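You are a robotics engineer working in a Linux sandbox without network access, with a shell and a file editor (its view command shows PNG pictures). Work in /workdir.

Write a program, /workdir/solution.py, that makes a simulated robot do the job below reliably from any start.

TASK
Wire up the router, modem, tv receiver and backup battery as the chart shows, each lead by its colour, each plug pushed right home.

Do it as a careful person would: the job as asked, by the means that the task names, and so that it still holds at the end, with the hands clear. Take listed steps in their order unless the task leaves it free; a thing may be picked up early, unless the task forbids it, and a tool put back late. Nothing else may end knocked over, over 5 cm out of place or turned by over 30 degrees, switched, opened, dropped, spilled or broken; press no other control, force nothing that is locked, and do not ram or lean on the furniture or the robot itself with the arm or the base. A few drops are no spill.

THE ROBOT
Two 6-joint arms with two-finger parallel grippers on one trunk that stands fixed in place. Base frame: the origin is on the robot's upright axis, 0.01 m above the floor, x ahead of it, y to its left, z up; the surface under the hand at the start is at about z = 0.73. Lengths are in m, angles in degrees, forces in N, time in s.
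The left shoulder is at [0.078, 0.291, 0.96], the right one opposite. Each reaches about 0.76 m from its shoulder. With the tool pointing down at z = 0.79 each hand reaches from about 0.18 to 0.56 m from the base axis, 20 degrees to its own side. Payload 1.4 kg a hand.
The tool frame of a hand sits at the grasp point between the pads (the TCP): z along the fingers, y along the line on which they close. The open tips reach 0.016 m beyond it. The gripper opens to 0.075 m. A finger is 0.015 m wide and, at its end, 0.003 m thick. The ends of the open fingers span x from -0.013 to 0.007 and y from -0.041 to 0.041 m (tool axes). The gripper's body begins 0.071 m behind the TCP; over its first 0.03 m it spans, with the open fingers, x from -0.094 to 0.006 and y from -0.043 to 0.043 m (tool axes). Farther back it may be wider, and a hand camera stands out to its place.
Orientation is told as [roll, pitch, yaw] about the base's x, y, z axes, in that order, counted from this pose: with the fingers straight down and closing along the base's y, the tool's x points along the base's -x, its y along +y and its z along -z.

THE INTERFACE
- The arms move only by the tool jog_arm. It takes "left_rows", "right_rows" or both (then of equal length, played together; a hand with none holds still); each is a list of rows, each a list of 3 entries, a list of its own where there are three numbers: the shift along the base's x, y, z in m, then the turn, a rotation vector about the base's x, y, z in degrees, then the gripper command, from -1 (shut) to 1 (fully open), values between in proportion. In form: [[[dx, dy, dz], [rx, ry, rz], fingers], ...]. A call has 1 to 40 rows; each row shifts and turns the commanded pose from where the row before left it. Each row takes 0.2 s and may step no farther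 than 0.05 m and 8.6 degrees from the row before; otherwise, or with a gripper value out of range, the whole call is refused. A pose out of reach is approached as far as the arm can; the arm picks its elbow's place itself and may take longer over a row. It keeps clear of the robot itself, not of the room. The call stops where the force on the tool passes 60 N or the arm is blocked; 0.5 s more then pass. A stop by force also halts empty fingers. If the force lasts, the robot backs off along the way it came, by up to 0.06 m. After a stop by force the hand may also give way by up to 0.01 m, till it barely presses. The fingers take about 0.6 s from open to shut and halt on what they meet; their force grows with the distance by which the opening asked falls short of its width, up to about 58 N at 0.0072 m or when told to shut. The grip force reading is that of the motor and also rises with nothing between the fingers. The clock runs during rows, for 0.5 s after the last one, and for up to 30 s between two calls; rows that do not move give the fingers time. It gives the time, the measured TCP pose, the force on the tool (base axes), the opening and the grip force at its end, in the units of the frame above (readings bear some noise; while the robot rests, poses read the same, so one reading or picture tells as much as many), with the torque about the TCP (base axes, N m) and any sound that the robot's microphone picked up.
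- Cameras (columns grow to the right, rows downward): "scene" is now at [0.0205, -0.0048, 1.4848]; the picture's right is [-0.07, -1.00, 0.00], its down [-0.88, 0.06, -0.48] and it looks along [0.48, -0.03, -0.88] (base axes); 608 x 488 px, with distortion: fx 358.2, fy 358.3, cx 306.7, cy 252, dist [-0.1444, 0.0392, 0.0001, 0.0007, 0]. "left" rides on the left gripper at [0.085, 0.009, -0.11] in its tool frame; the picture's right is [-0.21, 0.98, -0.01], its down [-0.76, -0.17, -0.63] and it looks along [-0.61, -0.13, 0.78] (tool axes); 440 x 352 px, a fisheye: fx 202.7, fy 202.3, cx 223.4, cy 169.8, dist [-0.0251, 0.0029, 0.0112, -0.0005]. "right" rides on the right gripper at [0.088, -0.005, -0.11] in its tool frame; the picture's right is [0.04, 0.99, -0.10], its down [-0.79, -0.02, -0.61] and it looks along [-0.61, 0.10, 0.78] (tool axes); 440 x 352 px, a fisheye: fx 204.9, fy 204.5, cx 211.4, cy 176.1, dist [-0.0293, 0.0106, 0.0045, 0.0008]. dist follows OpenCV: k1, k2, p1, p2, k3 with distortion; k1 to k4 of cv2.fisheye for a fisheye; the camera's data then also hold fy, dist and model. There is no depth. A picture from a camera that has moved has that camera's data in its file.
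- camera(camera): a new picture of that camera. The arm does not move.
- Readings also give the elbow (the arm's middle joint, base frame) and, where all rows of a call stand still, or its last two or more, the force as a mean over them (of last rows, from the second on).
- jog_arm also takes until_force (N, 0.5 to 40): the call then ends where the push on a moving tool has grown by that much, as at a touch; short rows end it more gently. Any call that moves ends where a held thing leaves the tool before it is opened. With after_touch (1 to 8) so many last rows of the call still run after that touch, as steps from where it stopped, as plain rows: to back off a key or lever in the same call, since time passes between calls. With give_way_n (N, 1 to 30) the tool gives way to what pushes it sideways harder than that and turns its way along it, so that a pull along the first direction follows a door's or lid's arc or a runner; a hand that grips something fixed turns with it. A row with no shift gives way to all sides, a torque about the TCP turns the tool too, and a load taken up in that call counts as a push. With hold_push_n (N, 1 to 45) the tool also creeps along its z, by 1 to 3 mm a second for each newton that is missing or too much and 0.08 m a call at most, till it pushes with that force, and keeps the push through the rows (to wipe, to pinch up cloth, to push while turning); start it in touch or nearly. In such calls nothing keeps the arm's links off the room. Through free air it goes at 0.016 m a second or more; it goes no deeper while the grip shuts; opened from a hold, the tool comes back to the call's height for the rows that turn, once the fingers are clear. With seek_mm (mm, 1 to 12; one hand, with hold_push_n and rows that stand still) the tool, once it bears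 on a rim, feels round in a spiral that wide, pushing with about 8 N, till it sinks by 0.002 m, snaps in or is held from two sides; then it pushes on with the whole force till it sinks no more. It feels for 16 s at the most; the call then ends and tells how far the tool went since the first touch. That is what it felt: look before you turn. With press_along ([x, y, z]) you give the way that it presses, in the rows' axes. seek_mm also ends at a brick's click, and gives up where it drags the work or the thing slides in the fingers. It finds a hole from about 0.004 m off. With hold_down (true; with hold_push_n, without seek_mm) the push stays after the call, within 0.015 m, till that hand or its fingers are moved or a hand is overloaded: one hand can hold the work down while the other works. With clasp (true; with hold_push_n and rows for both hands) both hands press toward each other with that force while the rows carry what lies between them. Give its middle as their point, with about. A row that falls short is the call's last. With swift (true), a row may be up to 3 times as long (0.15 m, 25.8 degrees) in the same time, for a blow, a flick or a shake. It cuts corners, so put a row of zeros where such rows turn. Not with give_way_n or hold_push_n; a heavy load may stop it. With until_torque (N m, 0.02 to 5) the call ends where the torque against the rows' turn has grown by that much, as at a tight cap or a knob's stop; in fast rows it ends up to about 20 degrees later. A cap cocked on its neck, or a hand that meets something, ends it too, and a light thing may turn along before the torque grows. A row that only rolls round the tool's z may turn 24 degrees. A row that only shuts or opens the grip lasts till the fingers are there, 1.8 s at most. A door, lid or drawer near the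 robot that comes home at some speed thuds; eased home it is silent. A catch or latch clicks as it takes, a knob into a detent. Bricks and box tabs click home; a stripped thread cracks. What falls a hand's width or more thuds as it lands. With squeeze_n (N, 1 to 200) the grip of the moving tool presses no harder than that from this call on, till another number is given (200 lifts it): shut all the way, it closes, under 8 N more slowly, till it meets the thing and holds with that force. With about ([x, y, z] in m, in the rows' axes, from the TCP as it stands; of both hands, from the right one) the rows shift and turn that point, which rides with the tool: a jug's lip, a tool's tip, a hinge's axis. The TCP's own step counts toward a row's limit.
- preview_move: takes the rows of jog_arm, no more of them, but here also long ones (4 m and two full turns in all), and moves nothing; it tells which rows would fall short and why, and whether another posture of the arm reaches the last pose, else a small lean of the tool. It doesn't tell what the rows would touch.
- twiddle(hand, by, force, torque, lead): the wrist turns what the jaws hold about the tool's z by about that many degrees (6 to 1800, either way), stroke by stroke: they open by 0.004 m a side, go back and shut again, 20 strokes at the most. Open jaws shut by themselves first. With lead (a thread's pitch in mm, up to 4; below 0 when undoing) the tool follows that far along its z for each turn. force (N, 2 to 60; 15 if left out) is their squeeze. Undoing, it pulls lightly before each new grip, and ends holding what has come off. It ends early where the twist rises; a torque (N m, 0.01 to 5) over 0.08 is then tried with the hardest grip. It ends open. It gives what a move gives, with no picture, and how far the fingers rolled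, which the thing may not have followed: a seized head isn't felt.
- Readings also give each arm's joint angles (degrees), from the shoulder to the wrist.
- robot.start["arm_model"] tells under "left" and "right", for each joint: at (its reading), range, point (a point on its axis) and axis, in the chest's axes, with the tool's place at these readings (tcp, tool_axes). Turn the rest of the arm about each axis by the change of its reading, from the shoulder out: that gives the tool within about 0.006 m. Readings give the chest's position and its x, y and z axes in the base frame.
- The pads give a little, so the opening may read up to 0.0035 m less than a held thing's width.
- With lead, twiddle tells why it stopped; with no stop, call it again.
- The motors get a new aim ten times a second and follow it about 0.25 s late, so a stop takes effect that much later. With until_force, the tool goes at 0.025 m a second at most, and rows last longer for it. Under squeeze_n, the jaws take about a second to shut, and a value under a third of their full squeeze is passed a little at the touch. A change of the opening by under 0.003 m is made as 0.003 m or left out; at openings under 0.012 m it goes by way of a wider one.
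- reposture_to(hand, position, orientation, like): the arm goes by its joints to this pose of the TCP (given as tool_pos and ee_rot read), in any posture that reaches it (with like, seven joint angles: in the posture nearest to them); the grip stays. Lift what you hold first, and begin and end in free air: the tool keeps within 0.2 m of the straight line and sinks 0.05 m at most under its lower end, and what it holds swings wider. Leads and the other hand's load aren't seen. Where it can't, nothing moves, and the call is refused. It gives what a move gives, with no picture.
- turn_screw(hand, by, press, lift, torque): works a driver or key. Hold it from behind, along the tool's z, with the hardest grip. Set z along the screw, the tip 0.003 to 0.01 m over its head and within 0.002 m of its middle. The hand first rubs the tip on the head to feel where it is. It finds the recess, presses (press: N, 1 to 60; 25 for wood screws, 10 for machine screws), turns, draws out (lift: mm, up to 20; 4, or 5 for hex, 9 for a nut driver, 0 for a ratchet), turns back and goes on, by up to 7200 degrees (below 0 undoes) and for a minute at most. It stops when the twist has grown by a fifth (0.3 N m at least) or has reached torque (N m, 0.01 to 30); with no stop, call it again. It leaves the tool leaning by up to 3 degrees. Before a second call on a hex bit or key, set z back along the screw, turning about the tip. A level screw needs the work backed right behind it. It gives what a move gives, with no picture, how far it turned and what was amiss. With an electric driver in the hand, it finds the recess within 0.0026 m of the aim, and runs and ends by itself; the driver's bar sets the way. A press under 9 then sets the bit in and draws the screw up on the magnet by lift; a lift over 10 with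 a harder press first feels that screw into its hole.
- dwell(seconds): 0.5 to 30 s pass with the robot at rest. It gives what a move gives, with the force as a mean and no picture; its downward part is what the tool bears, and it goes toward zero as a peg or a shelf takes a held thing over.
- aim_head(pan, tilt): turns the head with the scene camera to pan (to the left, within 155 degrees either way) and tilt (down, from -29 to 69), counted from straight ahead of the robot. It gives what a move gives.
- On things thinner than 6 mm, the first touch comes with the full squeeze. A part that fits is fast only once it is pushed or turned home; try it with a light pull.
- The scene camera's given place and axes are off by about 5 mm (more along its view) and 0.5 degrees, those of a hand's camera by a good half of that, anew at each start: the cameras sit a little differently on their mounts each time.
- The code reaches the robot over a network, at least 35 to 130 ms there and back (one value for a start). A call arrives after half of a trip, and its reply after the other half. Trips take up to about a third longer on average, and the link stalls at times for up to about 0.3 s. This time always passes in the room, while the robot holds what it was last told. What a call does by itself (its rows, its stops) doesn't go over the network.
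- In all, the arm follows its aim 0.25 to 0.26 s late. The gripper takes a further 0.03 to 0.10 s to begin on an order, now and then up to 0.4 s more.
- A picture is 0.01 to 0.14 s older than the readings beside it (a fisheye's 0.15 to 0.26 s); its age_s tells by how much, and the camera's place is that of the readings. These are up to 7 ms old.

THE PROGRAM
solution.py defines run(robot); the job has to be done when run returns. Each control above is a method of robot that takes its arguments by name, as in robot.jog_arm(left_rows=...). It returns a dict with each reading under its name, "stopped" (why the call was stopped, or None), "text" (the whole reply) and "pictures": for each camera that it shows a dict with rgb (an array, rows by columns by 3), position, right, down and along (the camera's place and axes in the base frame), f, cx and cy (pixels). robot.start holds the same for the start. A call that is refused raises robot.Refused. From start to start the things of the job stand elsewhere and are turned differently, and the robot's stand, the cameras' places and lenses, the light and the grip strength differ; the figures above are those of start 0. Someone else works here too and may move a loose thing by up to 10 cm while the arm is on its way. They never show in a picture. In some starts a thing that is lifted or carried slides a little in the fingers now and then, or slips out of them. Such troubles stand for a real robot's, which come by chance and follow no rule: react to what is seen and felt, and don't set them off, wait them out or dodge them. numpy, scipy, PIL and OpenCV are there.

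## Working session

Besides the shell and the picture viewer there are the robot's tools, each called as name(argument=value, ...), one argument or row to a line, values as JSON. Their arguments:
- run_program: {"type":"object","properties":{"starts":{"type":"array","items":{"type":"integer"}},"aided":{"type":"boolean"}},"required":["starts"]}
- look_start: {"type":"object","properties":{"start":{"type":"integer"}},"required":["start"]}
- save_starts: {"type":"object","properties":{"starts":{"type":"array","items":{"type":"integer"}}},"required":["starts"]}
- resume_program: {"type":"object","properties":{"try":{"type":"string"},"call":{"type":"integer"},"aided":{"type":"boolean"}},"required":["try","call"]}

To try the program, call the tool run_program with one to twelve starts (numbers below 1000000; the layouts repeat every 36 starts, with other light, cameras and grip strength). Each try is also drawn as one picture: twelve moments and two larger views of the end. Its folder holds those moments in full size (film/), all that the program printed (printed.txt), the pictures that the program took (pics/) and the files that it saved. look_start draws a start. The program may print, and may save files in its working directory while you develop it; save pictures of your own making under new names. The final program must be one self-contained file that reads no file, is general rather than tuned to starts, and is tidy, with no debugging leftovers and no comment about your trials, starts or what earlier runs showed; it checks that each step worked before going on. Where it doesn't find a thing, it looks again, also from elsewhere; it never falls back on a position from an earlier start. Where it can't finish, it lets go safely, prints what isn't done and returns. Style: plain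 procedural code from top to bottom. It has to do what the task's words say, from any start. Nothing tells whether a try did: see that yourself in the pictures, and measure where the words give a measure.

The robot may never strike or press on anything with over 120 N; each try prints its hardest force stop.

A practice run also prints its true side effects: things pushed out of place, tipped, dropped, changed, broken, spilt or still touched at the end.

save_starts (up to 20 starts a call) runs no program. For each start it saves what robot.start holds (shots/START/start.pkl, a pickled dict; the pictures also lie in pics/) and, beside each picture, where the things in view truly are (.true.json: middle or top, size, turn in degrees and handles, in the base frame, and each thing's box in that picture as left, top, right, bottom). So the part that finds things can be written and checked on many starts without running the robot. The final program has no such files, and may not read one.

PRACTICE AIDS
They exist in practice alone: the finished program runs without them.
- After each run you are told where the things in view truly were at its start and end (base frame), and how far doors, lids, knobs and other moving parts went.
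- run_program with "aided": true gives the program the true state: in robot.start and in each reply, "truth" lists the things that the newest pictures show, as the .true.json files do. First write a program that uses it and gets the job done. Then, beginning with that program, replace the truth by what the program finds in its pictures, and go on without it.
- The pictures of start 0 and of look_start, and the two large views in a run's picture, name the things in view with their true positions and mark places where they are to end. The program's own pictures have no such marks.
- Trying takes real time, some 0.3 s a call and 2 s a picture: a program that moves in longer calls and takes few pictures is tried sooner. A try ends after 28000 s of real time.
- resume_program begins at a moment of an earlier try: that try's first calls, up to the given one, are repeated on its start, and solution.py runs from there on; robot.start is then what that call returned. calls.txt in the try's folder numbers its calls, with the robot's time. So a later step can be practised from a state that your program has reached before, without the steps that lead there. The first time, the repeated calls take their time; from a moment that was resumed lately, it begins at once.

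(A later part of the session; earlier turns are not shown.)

View /tmp/m.png

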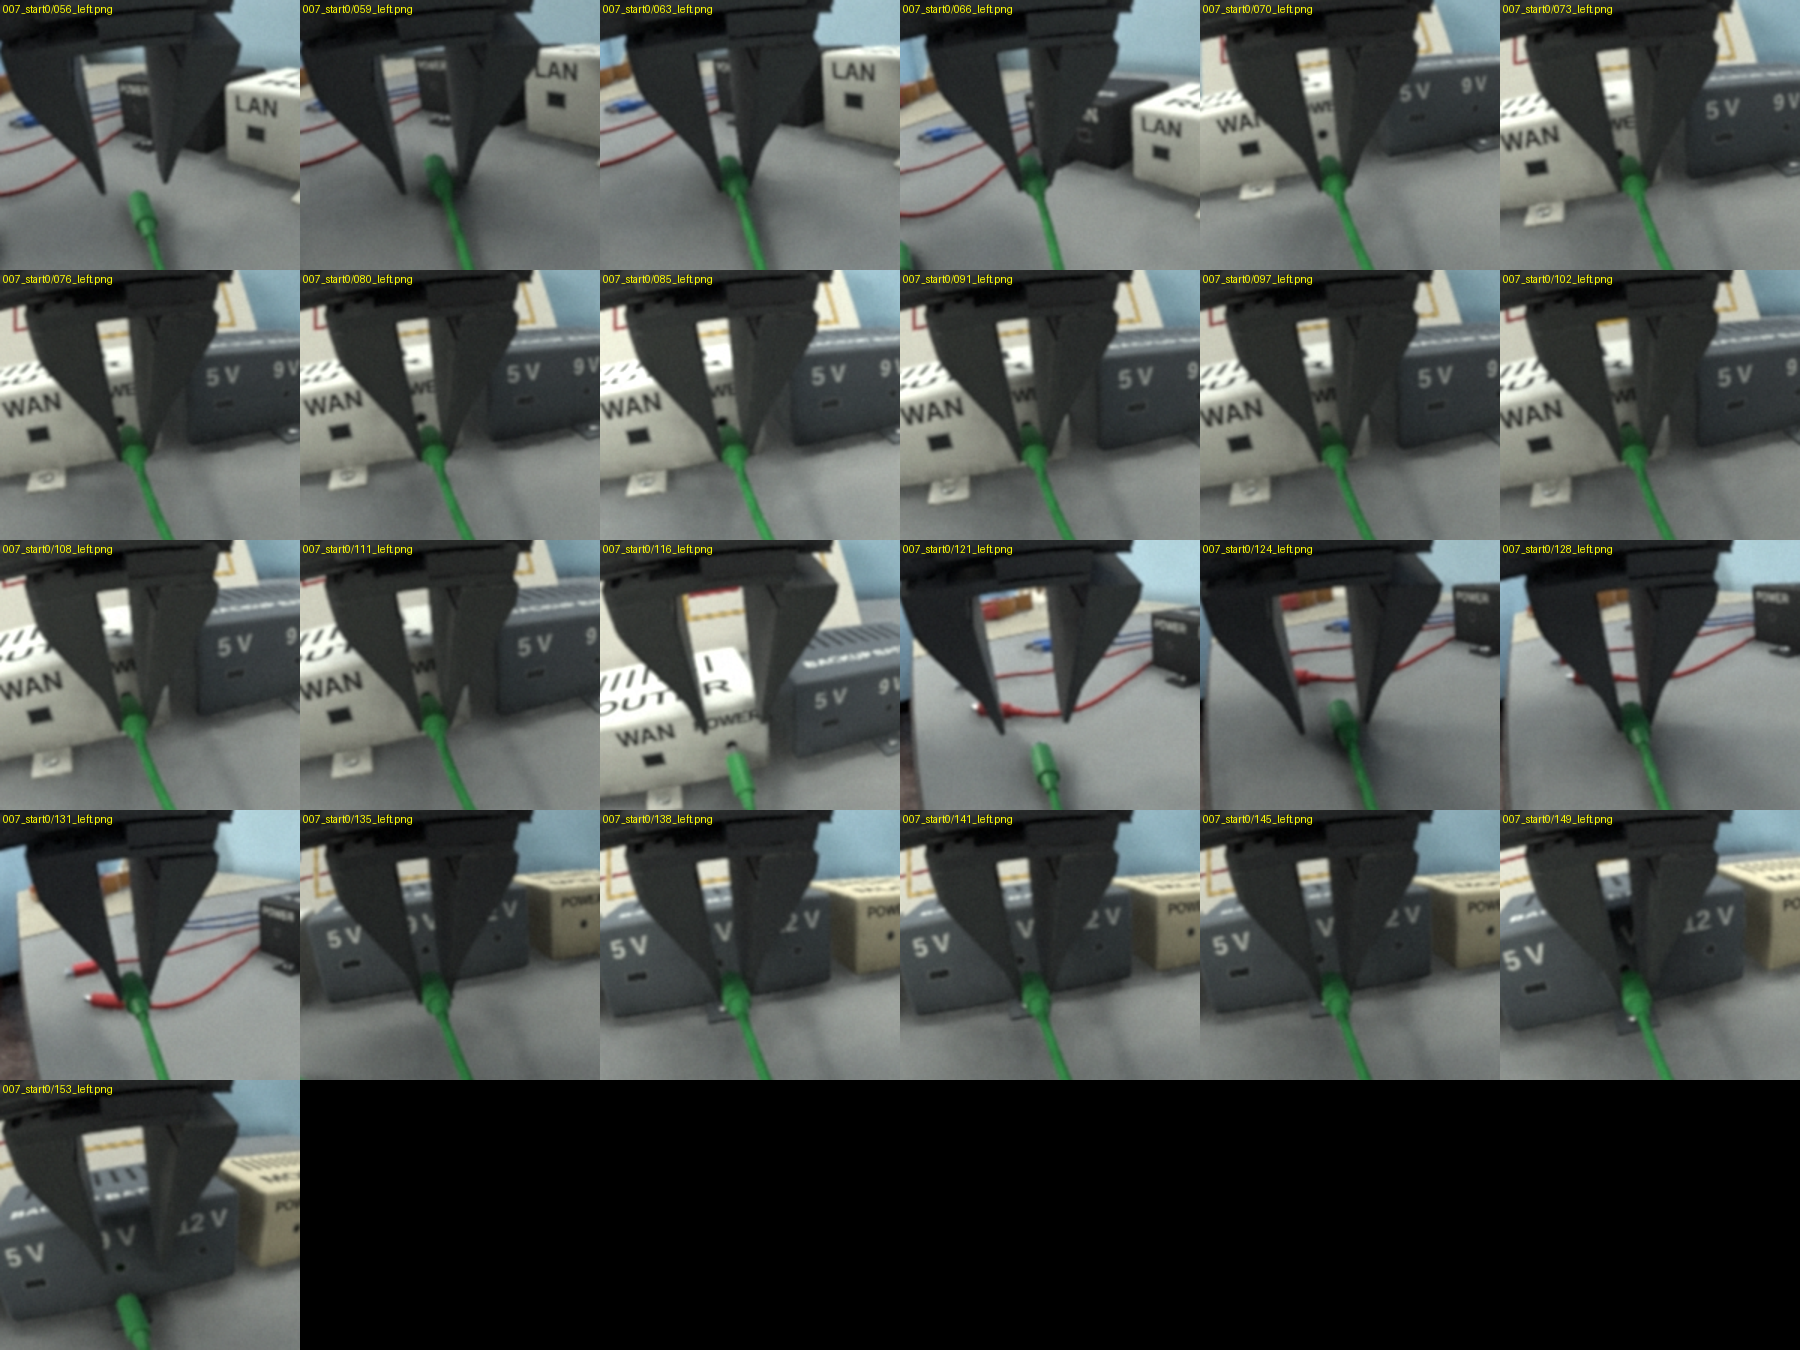

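```bash
cd /workdir/dev; ls -la . src; cat src/10_head.py src/20_row.py
```

```text
.:
total 112
drwxr-xr-x 3 agent agent  4096 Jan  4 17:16 .
drwxr-xr-x 7 agent agent  4096 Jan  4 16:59 ..
-rw-r--r-- 1 agent agent  1260 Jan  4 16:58 base0.py
-rw-r--r-- 1 agent agent  1725 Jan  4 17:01 base1.py
-rw-r--r-- 1 agent agent   417 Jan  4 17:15 build.py
-rw-r--r-- 1 agent agent   757 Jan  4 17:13 f1.py
-rw-r--r-- 1 agent agent  2313 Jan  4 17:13 f2.py
-rw-r--r-- 1 agent agent  1612 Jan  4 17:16 geo.py
-rw-r--r-- 1 agent agent  1695 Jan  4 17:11 kin.py
-rw-r--r-- 1 agent agent  1184 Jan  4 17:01 kin0.py
-rw-r--r-- 1 agent agent    36 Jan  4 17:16 last.sh
-rw-r--r-- 1 agent agent 27703 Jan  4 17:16 lib.py
-rw-r--r-- 1 agent agent  2806 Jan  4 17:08 m1.py
-rw-r--r-- 1 agent agent  2412 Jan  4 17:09 m2.py
-rw-r--r-- 1 agent agent  1556 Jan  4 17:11 m3.py
-rw-r--r-- 1 agent agent  6034 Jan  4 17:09 marks0.py
-rw-r--r-- 1 agent agent   858 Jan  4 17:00 mont.py
drwxr-xr-x 2 agent agent  4096 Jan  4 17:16 src
-rw-r--r-- 1 agent agent   520 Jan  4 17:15 t1.py
-rw-r--r-- 1 agent agent  1380 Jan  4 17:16 wrap.py
-rw-r--r-- 1 agent agent  3115 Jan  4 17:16 x1.py

src:
total 44
drwxr-xr-x 2 agent agent  4096 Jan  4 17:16 .
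drwxr-xr-x 3 agent agent  4096 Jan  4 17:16 ..
-rw-r--r-- 1 agent agent  4466 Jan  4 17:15 10_head.py
-rw-r--r-- 1 agent agent 10168 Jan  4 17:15 20_row.py
-rw-r--r-- 1 agent agent 13071 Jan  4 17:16 30_arm.py
"""Wires up the router corner: five leads, ten plugs, four boxes that stand screwed down in a row.

Places are told in the row's frame: its origin lies on the table below the middle of the boxes'
fronts, x points into the boxes, y to the left and z up. Poses are 4 x 4 matrices.
"""
from types import SimpleNamespace

import cv2
import numpy as np
from PIL import Image, ImageDraw, ImageFont
from scipy.ndimage import map_coordinates
from scipy.optimize import least_squares
from scipy.spatial.transform import Rotation

MM = 0.001
DEG = np.pi / 180
SIDE = {"left": 1, "right": -1}


# ---------------------------------------------------------------- geometry

def rot_x(a):
    return np.array([[1, 0, 0], [0, np.cos(a), -np.sin(a)], [0, np.sin(a), np.cos(a)]])


def rot_y(a):
    return np.array([[np.cos(a), 0, np.sin(a)], [0, 1, 0], [-np.sin(a), 0, np.cos(a)]])


def rot_z(a):
    return np.array([[np.cos(a), -np.sin(a), 0], [np.sin(a), np.cos(a), 0], [0, 0, 1]])


def make_pose(place, axes=np.eye(3)):
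    pose = np.eye(4)
    pose[:3, :3], pose[:3, 3] = axes, place
    return pose


def inverse(pose):
    return make_pose(-pose[:3, :3].T @ pose[:3, 3], pose[:3, :3].T)


def carry(pose, points):
    return np.asarray(points) @ pose[:3, :3].T + pose[:3, 3]


def shifted(pose, shift):
    return make_pose(pose[:3, 3] + shift, pose[:3, :3])


def nudged(pose, step):
    """The pose shifted by step[:3] and turned in place by the rotation vector step[3:6]."""
    return make_pose(pose[:3, 3] + step[:3], cv2.Rodrigues(np.array(step[3:6], float))[0] @ pose[:3, :3])


def step_between(start, goal):
    """The step that nudges one pose into another."""
    turn = Rotation.from_matrix(goal[:3, :3] @ start[:3, :3].T).as_rotvec()
    return np.r_[goal[:3, 3] - start[:3, 3], turn]


def unit(vectors):
    return vectors / (np.linalg.norm(vectors, axis=-1, keepdims=True) + 1e-12)


def wrapped(angle):
    return (angle + np.pi) % (2 * np.pi) - np.pi


# ---------------------------------------------------------------- cameras

def project(picture, camera, points):
    """The pixels at which a camera at that pose sees the points."""
    x, y, z = np.moveaxis((np.asarray(points) - camera[:3, 3]) @ camera[:3, :3], -1, 0)
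    k = picture["dist"]
    if picture["model"] == "fisheye":
        radius = np.hypot(x, y) + 1e-12
        angle = np.minimum(np.arctan2(radius, z), 1.5)
        gain = angle * np.polyval([k[3], k[2], k[1], k[0], 1], angle ** 2) / radius
        u, v = x * gain, y * gain
    else:
        x, y = x / z, y / z
        r2 = x * x + y * y
        gain = np.polyval([k[4], k[1], k[0], 1], r2)
        u = x * gain + 2 * k[2] * x * y + k[3] * (r2 + 2 * x * x)
        v = y * gain + 2 * k[3] * x * y + k[2] * (r2 + 2 * y * y)
    return np.stack([picture["f"] * u + picture["cx"], picture["fy"] * v + picture["cy"]], -1)


def rays_of(picture, pixels):
    """Unit rays, in the camera's axes, through the pixels."""
    flat = (np.asarray(pixels, float) - [picture["cx"], picture["cy"]]) / [picture["f"], picture["fy"]]
    k = np.array(picture["dist"], float)
    if picture["model"] == "fisheye":
        radius = angle = np.linalg.norm(flat, axis=-1, keepdims=True) + 1e-12
        for _ in range(8):
            angle = radius / np.polyval([k[3], k[2], k[1], k[0], 1], angle ** 2)
        return np.concatenate([flat / radius * np.sin(angle), np.cos(angle)], -1)
    flat = cv2.undistortPointsIter(flat.reshape(-1, 1, 2), np.eye(3), k, None, None, (3, 20, 1e-9)).reshape(flat.shape)
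    return unit(np.concatenate([flat, np.ones_like(flat[..., :1])], -1))


def told_camera(picture):
    """The camera's pose in the base frame as the picture's data tell it."""
    axes = np.column_stack([picture["right"], picture["down"], picture["along"]])
    return make_pose(picture["position"], Rotation.from_matrix(axes).as_matrix())


def grey_of(picture):
    return picture["rgb"].astype(np.float32) @ np.float32([0.3, 0.59, 0.11])


def sample(image, pixels):
    """The image's values at a two-dimensional array of pixels."""
    pixels = np.float32(pixels)
    return cv2.remap(image, pixels[..., 0], pixels[..., 1], cv2.INTER_LINEAR, borderMode=cv2.BORDER_REPLICATE)


def paint_hull(mask, pixels, value=1):
    cv2.fillConvexPoly(mask, cv2.convexHull(np.int32(np.round(np.clip(pixels, -4000, 4000) * 16))), value, shift=4)


def corners(xs, ys, zs):
    return np.array([[x, y, z] for x in xs for y in ys for z in zs], float)


# ---------------------------------------------------------------- the row of boxes

# The boxes keep their middles whatever their size. Millimetres at size 1:
# name, middle y, width, depth, height, shade, the name's (y, depth, width, height) on the lid,
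# the same for the vents, and the sockets from left to right as (label, kind, y).
BOXES = [
    ("TV RECEIVER", 235, 110, 100, 58.7, 35, (0.4, 24.4, 86.6, 9.5), None,
     [("POWER", "round", 26.2), ("LAN", "network", -26.35)]),
    ("ROUTER", 85, 150, 100, 58.7, 190, (-0.2, 24.4, 113.4, 20.2), (2.2, 68.7, 104.8, 37),
     [("LAN", "network", 50.6), ("WAN", "network", 0), ("POWER", "round", -50.6)]),
    ("BACKUP BATTERY", -85, 150, 100, 62.9, 70, (-1, 24, 117, 9.7), (2.2, 68.7, 104.8, 37),
     [("5 V", "flat", 50.5), ("9 V", "round", 0), ("12 V", "round", -50.5)]),
    ("MODEM", -235, 110, 90, 58.7, 160, (0.8, 21.9, 84.4, 16.4), (1.9, 62.1, 76.9, 33.1),
     [("POWER", "round", 26.65), ("LAN", "network", -25.75)]),
]
LABELS = {"POWER": (0.1, 39.8, 8), "LAN": (0, 30.6, 10.7), "WAN": (0.8, 36, 11),
          "5 V": (0.25, 23.5, 11), "9 V": (0, 23.1, 11), "12 V": (-0.2, 31.8, 11)}
MOUTHS = {"round": (6.2, 6.2), "network": (13, 9.3), "flat": (13.3, 5.4)}
SOCKET_Z, LABEL_Z = 28, 46.9
DOTS_PER_MM = 4


def draw_mark(what, width, height, shade, margin):
    """A drawing of a socket, the vents or a word, with a margin of the box's shade round it."""
    shape = round((height + 2 * margin) * DOTS_PER_MM), round((width + 2 * margin) * DOTS_PER_MM)
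    y, x = (np.indices(shape) - (np.reshape(shape, (2, 1, 1)) - 1) / 2) / DOTS_PER_MM
    outside = np.hypot(x, y) - width / 2 if what == "round" else np.maximum(abs(x) - width / 2, abs(y) - height / 2)
    drawing = np.full(shape, shade, np.float32)
    if what in MOUTHS:
        drawing[outside < 0.5] = 130
        drawing[outside < 0] = 25
    elif what == "vents":
        pitch = width * 0.12
        drawing[(outside < 0) & (abs(x - np.round(x / pitch) * pitch) < width / 52)] = 25
    else:
        word = Image.new("L", (1300, 200))
        ImageDraw.Draw(word).text((20, 20), what, font=ImageFont.load_default(120), fill=255, stroke_width=3)
        ink = np.pad(np.float32(word.crop(word.getbbox())) / 255, 1)
        ink = sample(ink, np.dstack([(x / width + 0.5) * (ink.shape[1] - 2), (y / height + 0.5) * (ink.shape[0] - 2)]) + 0.5)
        drawing += ink * ((200 if shade < 100 else 25) - shade)
    return cv2.GaussianBlur(drawing, (0, 0), 0.3 * DOTS_PER_MM)


def on_box(box, offset, size):
    """The place of a point given in mm from the foot of the middle of a box's front."""
    middle = np.array([box[3] / 2, 0, 0])
    return ([0, box[1], 0] + middle + (offset - middle) * size) * MM


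def list_marks():
    """All that is printed on the boxes or cut into them, as flat marks that a camera can be placed by."""
    marks = []
    for box in BOXES:
        name, _, _, _, height, shade, title, vents, sockets = box
        front = dict(box=box, down=np.array([0, 0, -1.0]), out=np.array([-1.0, 0, 0]))
        lid = dict(box=box, down=np.array([-1.0, 0, 0]), out=np.array([0, 0, 1.0]))
        for label, kind, y in sockets:
            shift, *extent = LABELS[label]
            marks.append(SimpleNamespace(offset=[0, y, SOCKET_Z], drawing=draw_mark(kind, *MOUTHS[kind], shade, 4), **front))
            marks.append(SimpleNamespace(offset=[0, y + shift, LABEL_Z], drawing=draw_mark(label, *extent, shade, 4), **front))
        for what, spot in ((name, title), ("vents", vents)):
            if spot:
                marks.append(SimpleNamespace(offset=[spot[1], spot[0], height], drawing=draw_mark(what, *spot[2:], shade, 8), **lid))
    return marks


MARKS = list_marks()


def box_corners(box, size, margin=0.0):
    """The corners of a box, grown by a margin in mm."""
    _, _, width, depth, height = box[:5]
    return on_box(box, corners((-margin, depth + margin), (-width / 2 - margin, width / 2 + margin), (0, height + margin)), size)


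def peak_of(scores):
    """Where a map of scores peaks, to a fraction of a pixel, and how high."""
    j, i = np.add(np.unravel_index(scores[1:-1, 1:-1].argmax(), np.subtract(scores.shape, 2)), 1)
    s = scores[j - 1:j + 2, i - 1:i + 2]
    twist = (s[2, 2] + s[0, 0] - s[2, 0] - s[0, 2]) / 4
    bend = np.array([[s[1, 2] + s[1, 0] - 2 * s[1, 1], twist], [twist, s[2, 1] + s[0, 1] - 2 * s[1, 1]]])
    if np.linalg.det(bend) <= 1e-9:
        return np.array([i, j]), 0.0
    return [i, j] - np.clip(np.linalg.solve(bend, [s[1, 2] - s[1, 0], s[2, 1] - s[0, 1]]) / 2, -1, 1), s[1, 1]


def match_mark(picture, grey, camera, mark, size, reach, free=None):
    """The pixel, within reach of where it is expected, at which a mark shows, and how well it matches."""
    middle, right = on_box(mark.box, mark.offset, size), np.array([0, -1.0, 0])
    view = camera[:3, 3] - middle
    if unit(view) @ mark.out < 0.2 or -unit(view) @ camera[:3, 2] < 0.45:
        return None, 0.0
    dot = size * MM / DOTS_PER_MM
    half = (np.array(mark.drawing.shape[::-1]) - 1) / 2
    frame = project(picture, camera, middle + corners((-1, 0, 1), (-1, 0, 1), [0])[:, :2] * half * dot @ [right, mark.down])
    x0, y0 = np.maximum(np.floor(frame.min(0)), 0).astype(int)
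    x1, y1 = np.minimum(np.ceil(frame.max(0)) + 1, grey.shape[::-1]).astype(int)
    if x1 - x0 < 4 or y1 - y0 < 4:
        return None, 0.0
    rays = rays_of(picture, np.dstack(np.meshgrid(range(x0, x1), range(y0, y1)))) @ camera[:3, :3].T
    dots = (view - rays * (view @ mark.out / (rays @ mark.out))[..., None]) @ np.transpose([right, mark.down]) / dot
    inside = (abs(dots) < half).all(-1)
    usable = inside if free is None else inside & free[y0:y1, x0:x1]
    if usable.sum() < max(25, 0.5 * inside.sum()):
        return None, 0.0
    expected = sample(mark.drawing, cv2.resize(dots + half, None, fx=3, fy=3))
    expected = cv2.GaussianBlur(cv2.resize(expected, (x1 - x0, y1 - y0), interpolation=cv2.INTER_AREA), (0, 0), 0.8)
    window = np.pad(grey, reach, mode="edge")[y0:y1 + 2 * reach, x0:x1 + 2 * reach]
    scores = cv2.matchTemplate(window, expected, cv2.TM_CCOEFF_NORMED, mask=np.uint8(usable))
    shift, score = peak_of(np.where(abs(scores) <= 1, scores, 0))
    return frame[4] + shift - reach, score


def agreeing_turn(picture, camera, places, pixels):
    """The turn of the camera that most of some roughly matched marks agree on, and which these are."""
    wanted, seen = unit(places - camera[:3, 3]), rays_of(picture, pixels) @ camera[:3, :3].T
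    turns = [Rotation.align_vectors(wanted[[i, j]], seen[[i, j]])[0] for i in range(len(places)) for j in range(i)
             if seen[i] @ seen[j] < 0.9999]
    turns = [Rotation.identity()] + [turn for turn in turns if turn.magnitude() < 0.22]
    misses = np.array([np.linalg.norm(turn.apply(seen) - wanted, axis=1) for turn in turns])
    best = np.exp(-(misses / 0.025) ** 2).sum(1).argmax()
    return turns[best].as_rotvec(), misses[best] < 0.04


def place_camera(picture, guess, size, reaches, free=None, slack=0.03, size_slack=1e-6):
    """Finds a camera's pose in the row's frame, and the boxes' size, by the marks that it sees."""
    grey, camera, first_size = grey_of(picture), guess, size
    for reach in reaches:
        found = [(mark, *match_mark(picture, grey, camera, mark, size, reach, free)) for mark in MARKS]
        found = [match for match in found if match[2] > (0.55 if reach > 3 else 0.68)]
        if len(found) < 4:
            return None
        origins = np.array([on_box(mark.box, mark.offset, 0) for mark, _, _ in found])
        spans = np.array([on_box(mark.box, mark.offset, 1) for mark, _, _ in found]) - origins
        pixels = np.array([pixel for _, pixel, _ in found])
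        if reach > 10:
            turn, agree = agreeing_turn(picture, camera, origins + size * spans, pixels)
            camera, origins, spans, pixels = nudged(camera, np.r_[0, 0, 0, turn]), origins[agree], spans[agree], pixels[agree]

        def misfit(x):
            seen = project(picture, nudged(guess, x), origins + (first_size + x[6]) * spans)
            return np.r_[(seen - pixels).ravel(), 0.15 * x / np.repeat([slack, 4 * slack, size_slack], [3, 3, 1])]

        fit = least_squares(misfit, np.r_[step_between(guess, camera), size - first_size],
                            loss="cauchy", f_scale=min(2, 0.2 * reach), x_scale=[0.01] * 6 + [size_slack])
        camera, size = nudged(guess, fit.x), first_size + fit.x[6]
    good = np.linalg.norm(fit.fun[:-7].reshape(-1, 2), axis=1) < 0.6
    if good.sum() < max(5, 0.5 * len(good)):
        return None
    return SimpleNamespace(camera=camera, size=size, marks=good.sum(), score=sum(m[2] for m, ok in zip(found, good) if ok),
                           spread=0.15 ** 2 * np.linalg.inv(fit.jac.T @ fit.jac))


def find_row(picture):
    """The row's pose in the base frame, the head camera's pose in the row's frame, and the boxes' size."""
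    told, grey, cell = told_camera(picture), cv2.GaussianBlur(grey_of(picture), (0, 0), 1), 4 * MM
    pattern = np.full((36, 160), 120, np.float32)
    for box in BOXES:
        paint_hull(pattern, (box_corners(box, 0.98)[:, 1::-1] + [0.32, 0.02]) / cell, 1.15 * box[5])
    grid = corners(np.arange(0.25, 0.9, cell), np.arange(-0.7, 0.7, cell), [0.8])
    grid = grid.reshape(-1, len(np.arange(-0.7, 0.7, cell)), 3)
    options = []
    for yaw in np.arange(-30, 31, 2) * DEG:
        top_view = sample(grey, project(picture, told, grid @ rot_z(yaw).T))
        _, score, _, (i, j) = cv2.minMaxLoc(cv2.matchTemplate(top_view, pattern, cv2.TM_CCOEFF_NORMED))
        options.append((score, make_pose(rot_z(yaw) @ (grid[j, i] + [0.02, 0.32, -0.058]), rot_z(yaw))))
    guess = inverse(max(options, key=lambda option: option[0])[1]) @ told
    fits = [place_camera(picture, guess, size, (6, 3, 2), slack=0.01, size_slack=0.03) for size in (0.92, 0.96, 1.0, 1.04, 1.08)]
    fit = max(filter(None, fits), key=lambda fit: fit.score, default=None)
    if fit is None:
        return None
    row = told @ inverse(fit.camera)
    return make_pose(row[:3, 3], rot_z(np.arctan2(-row[0, 1], row[1, 1]))), fit.camera, fit.size
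```

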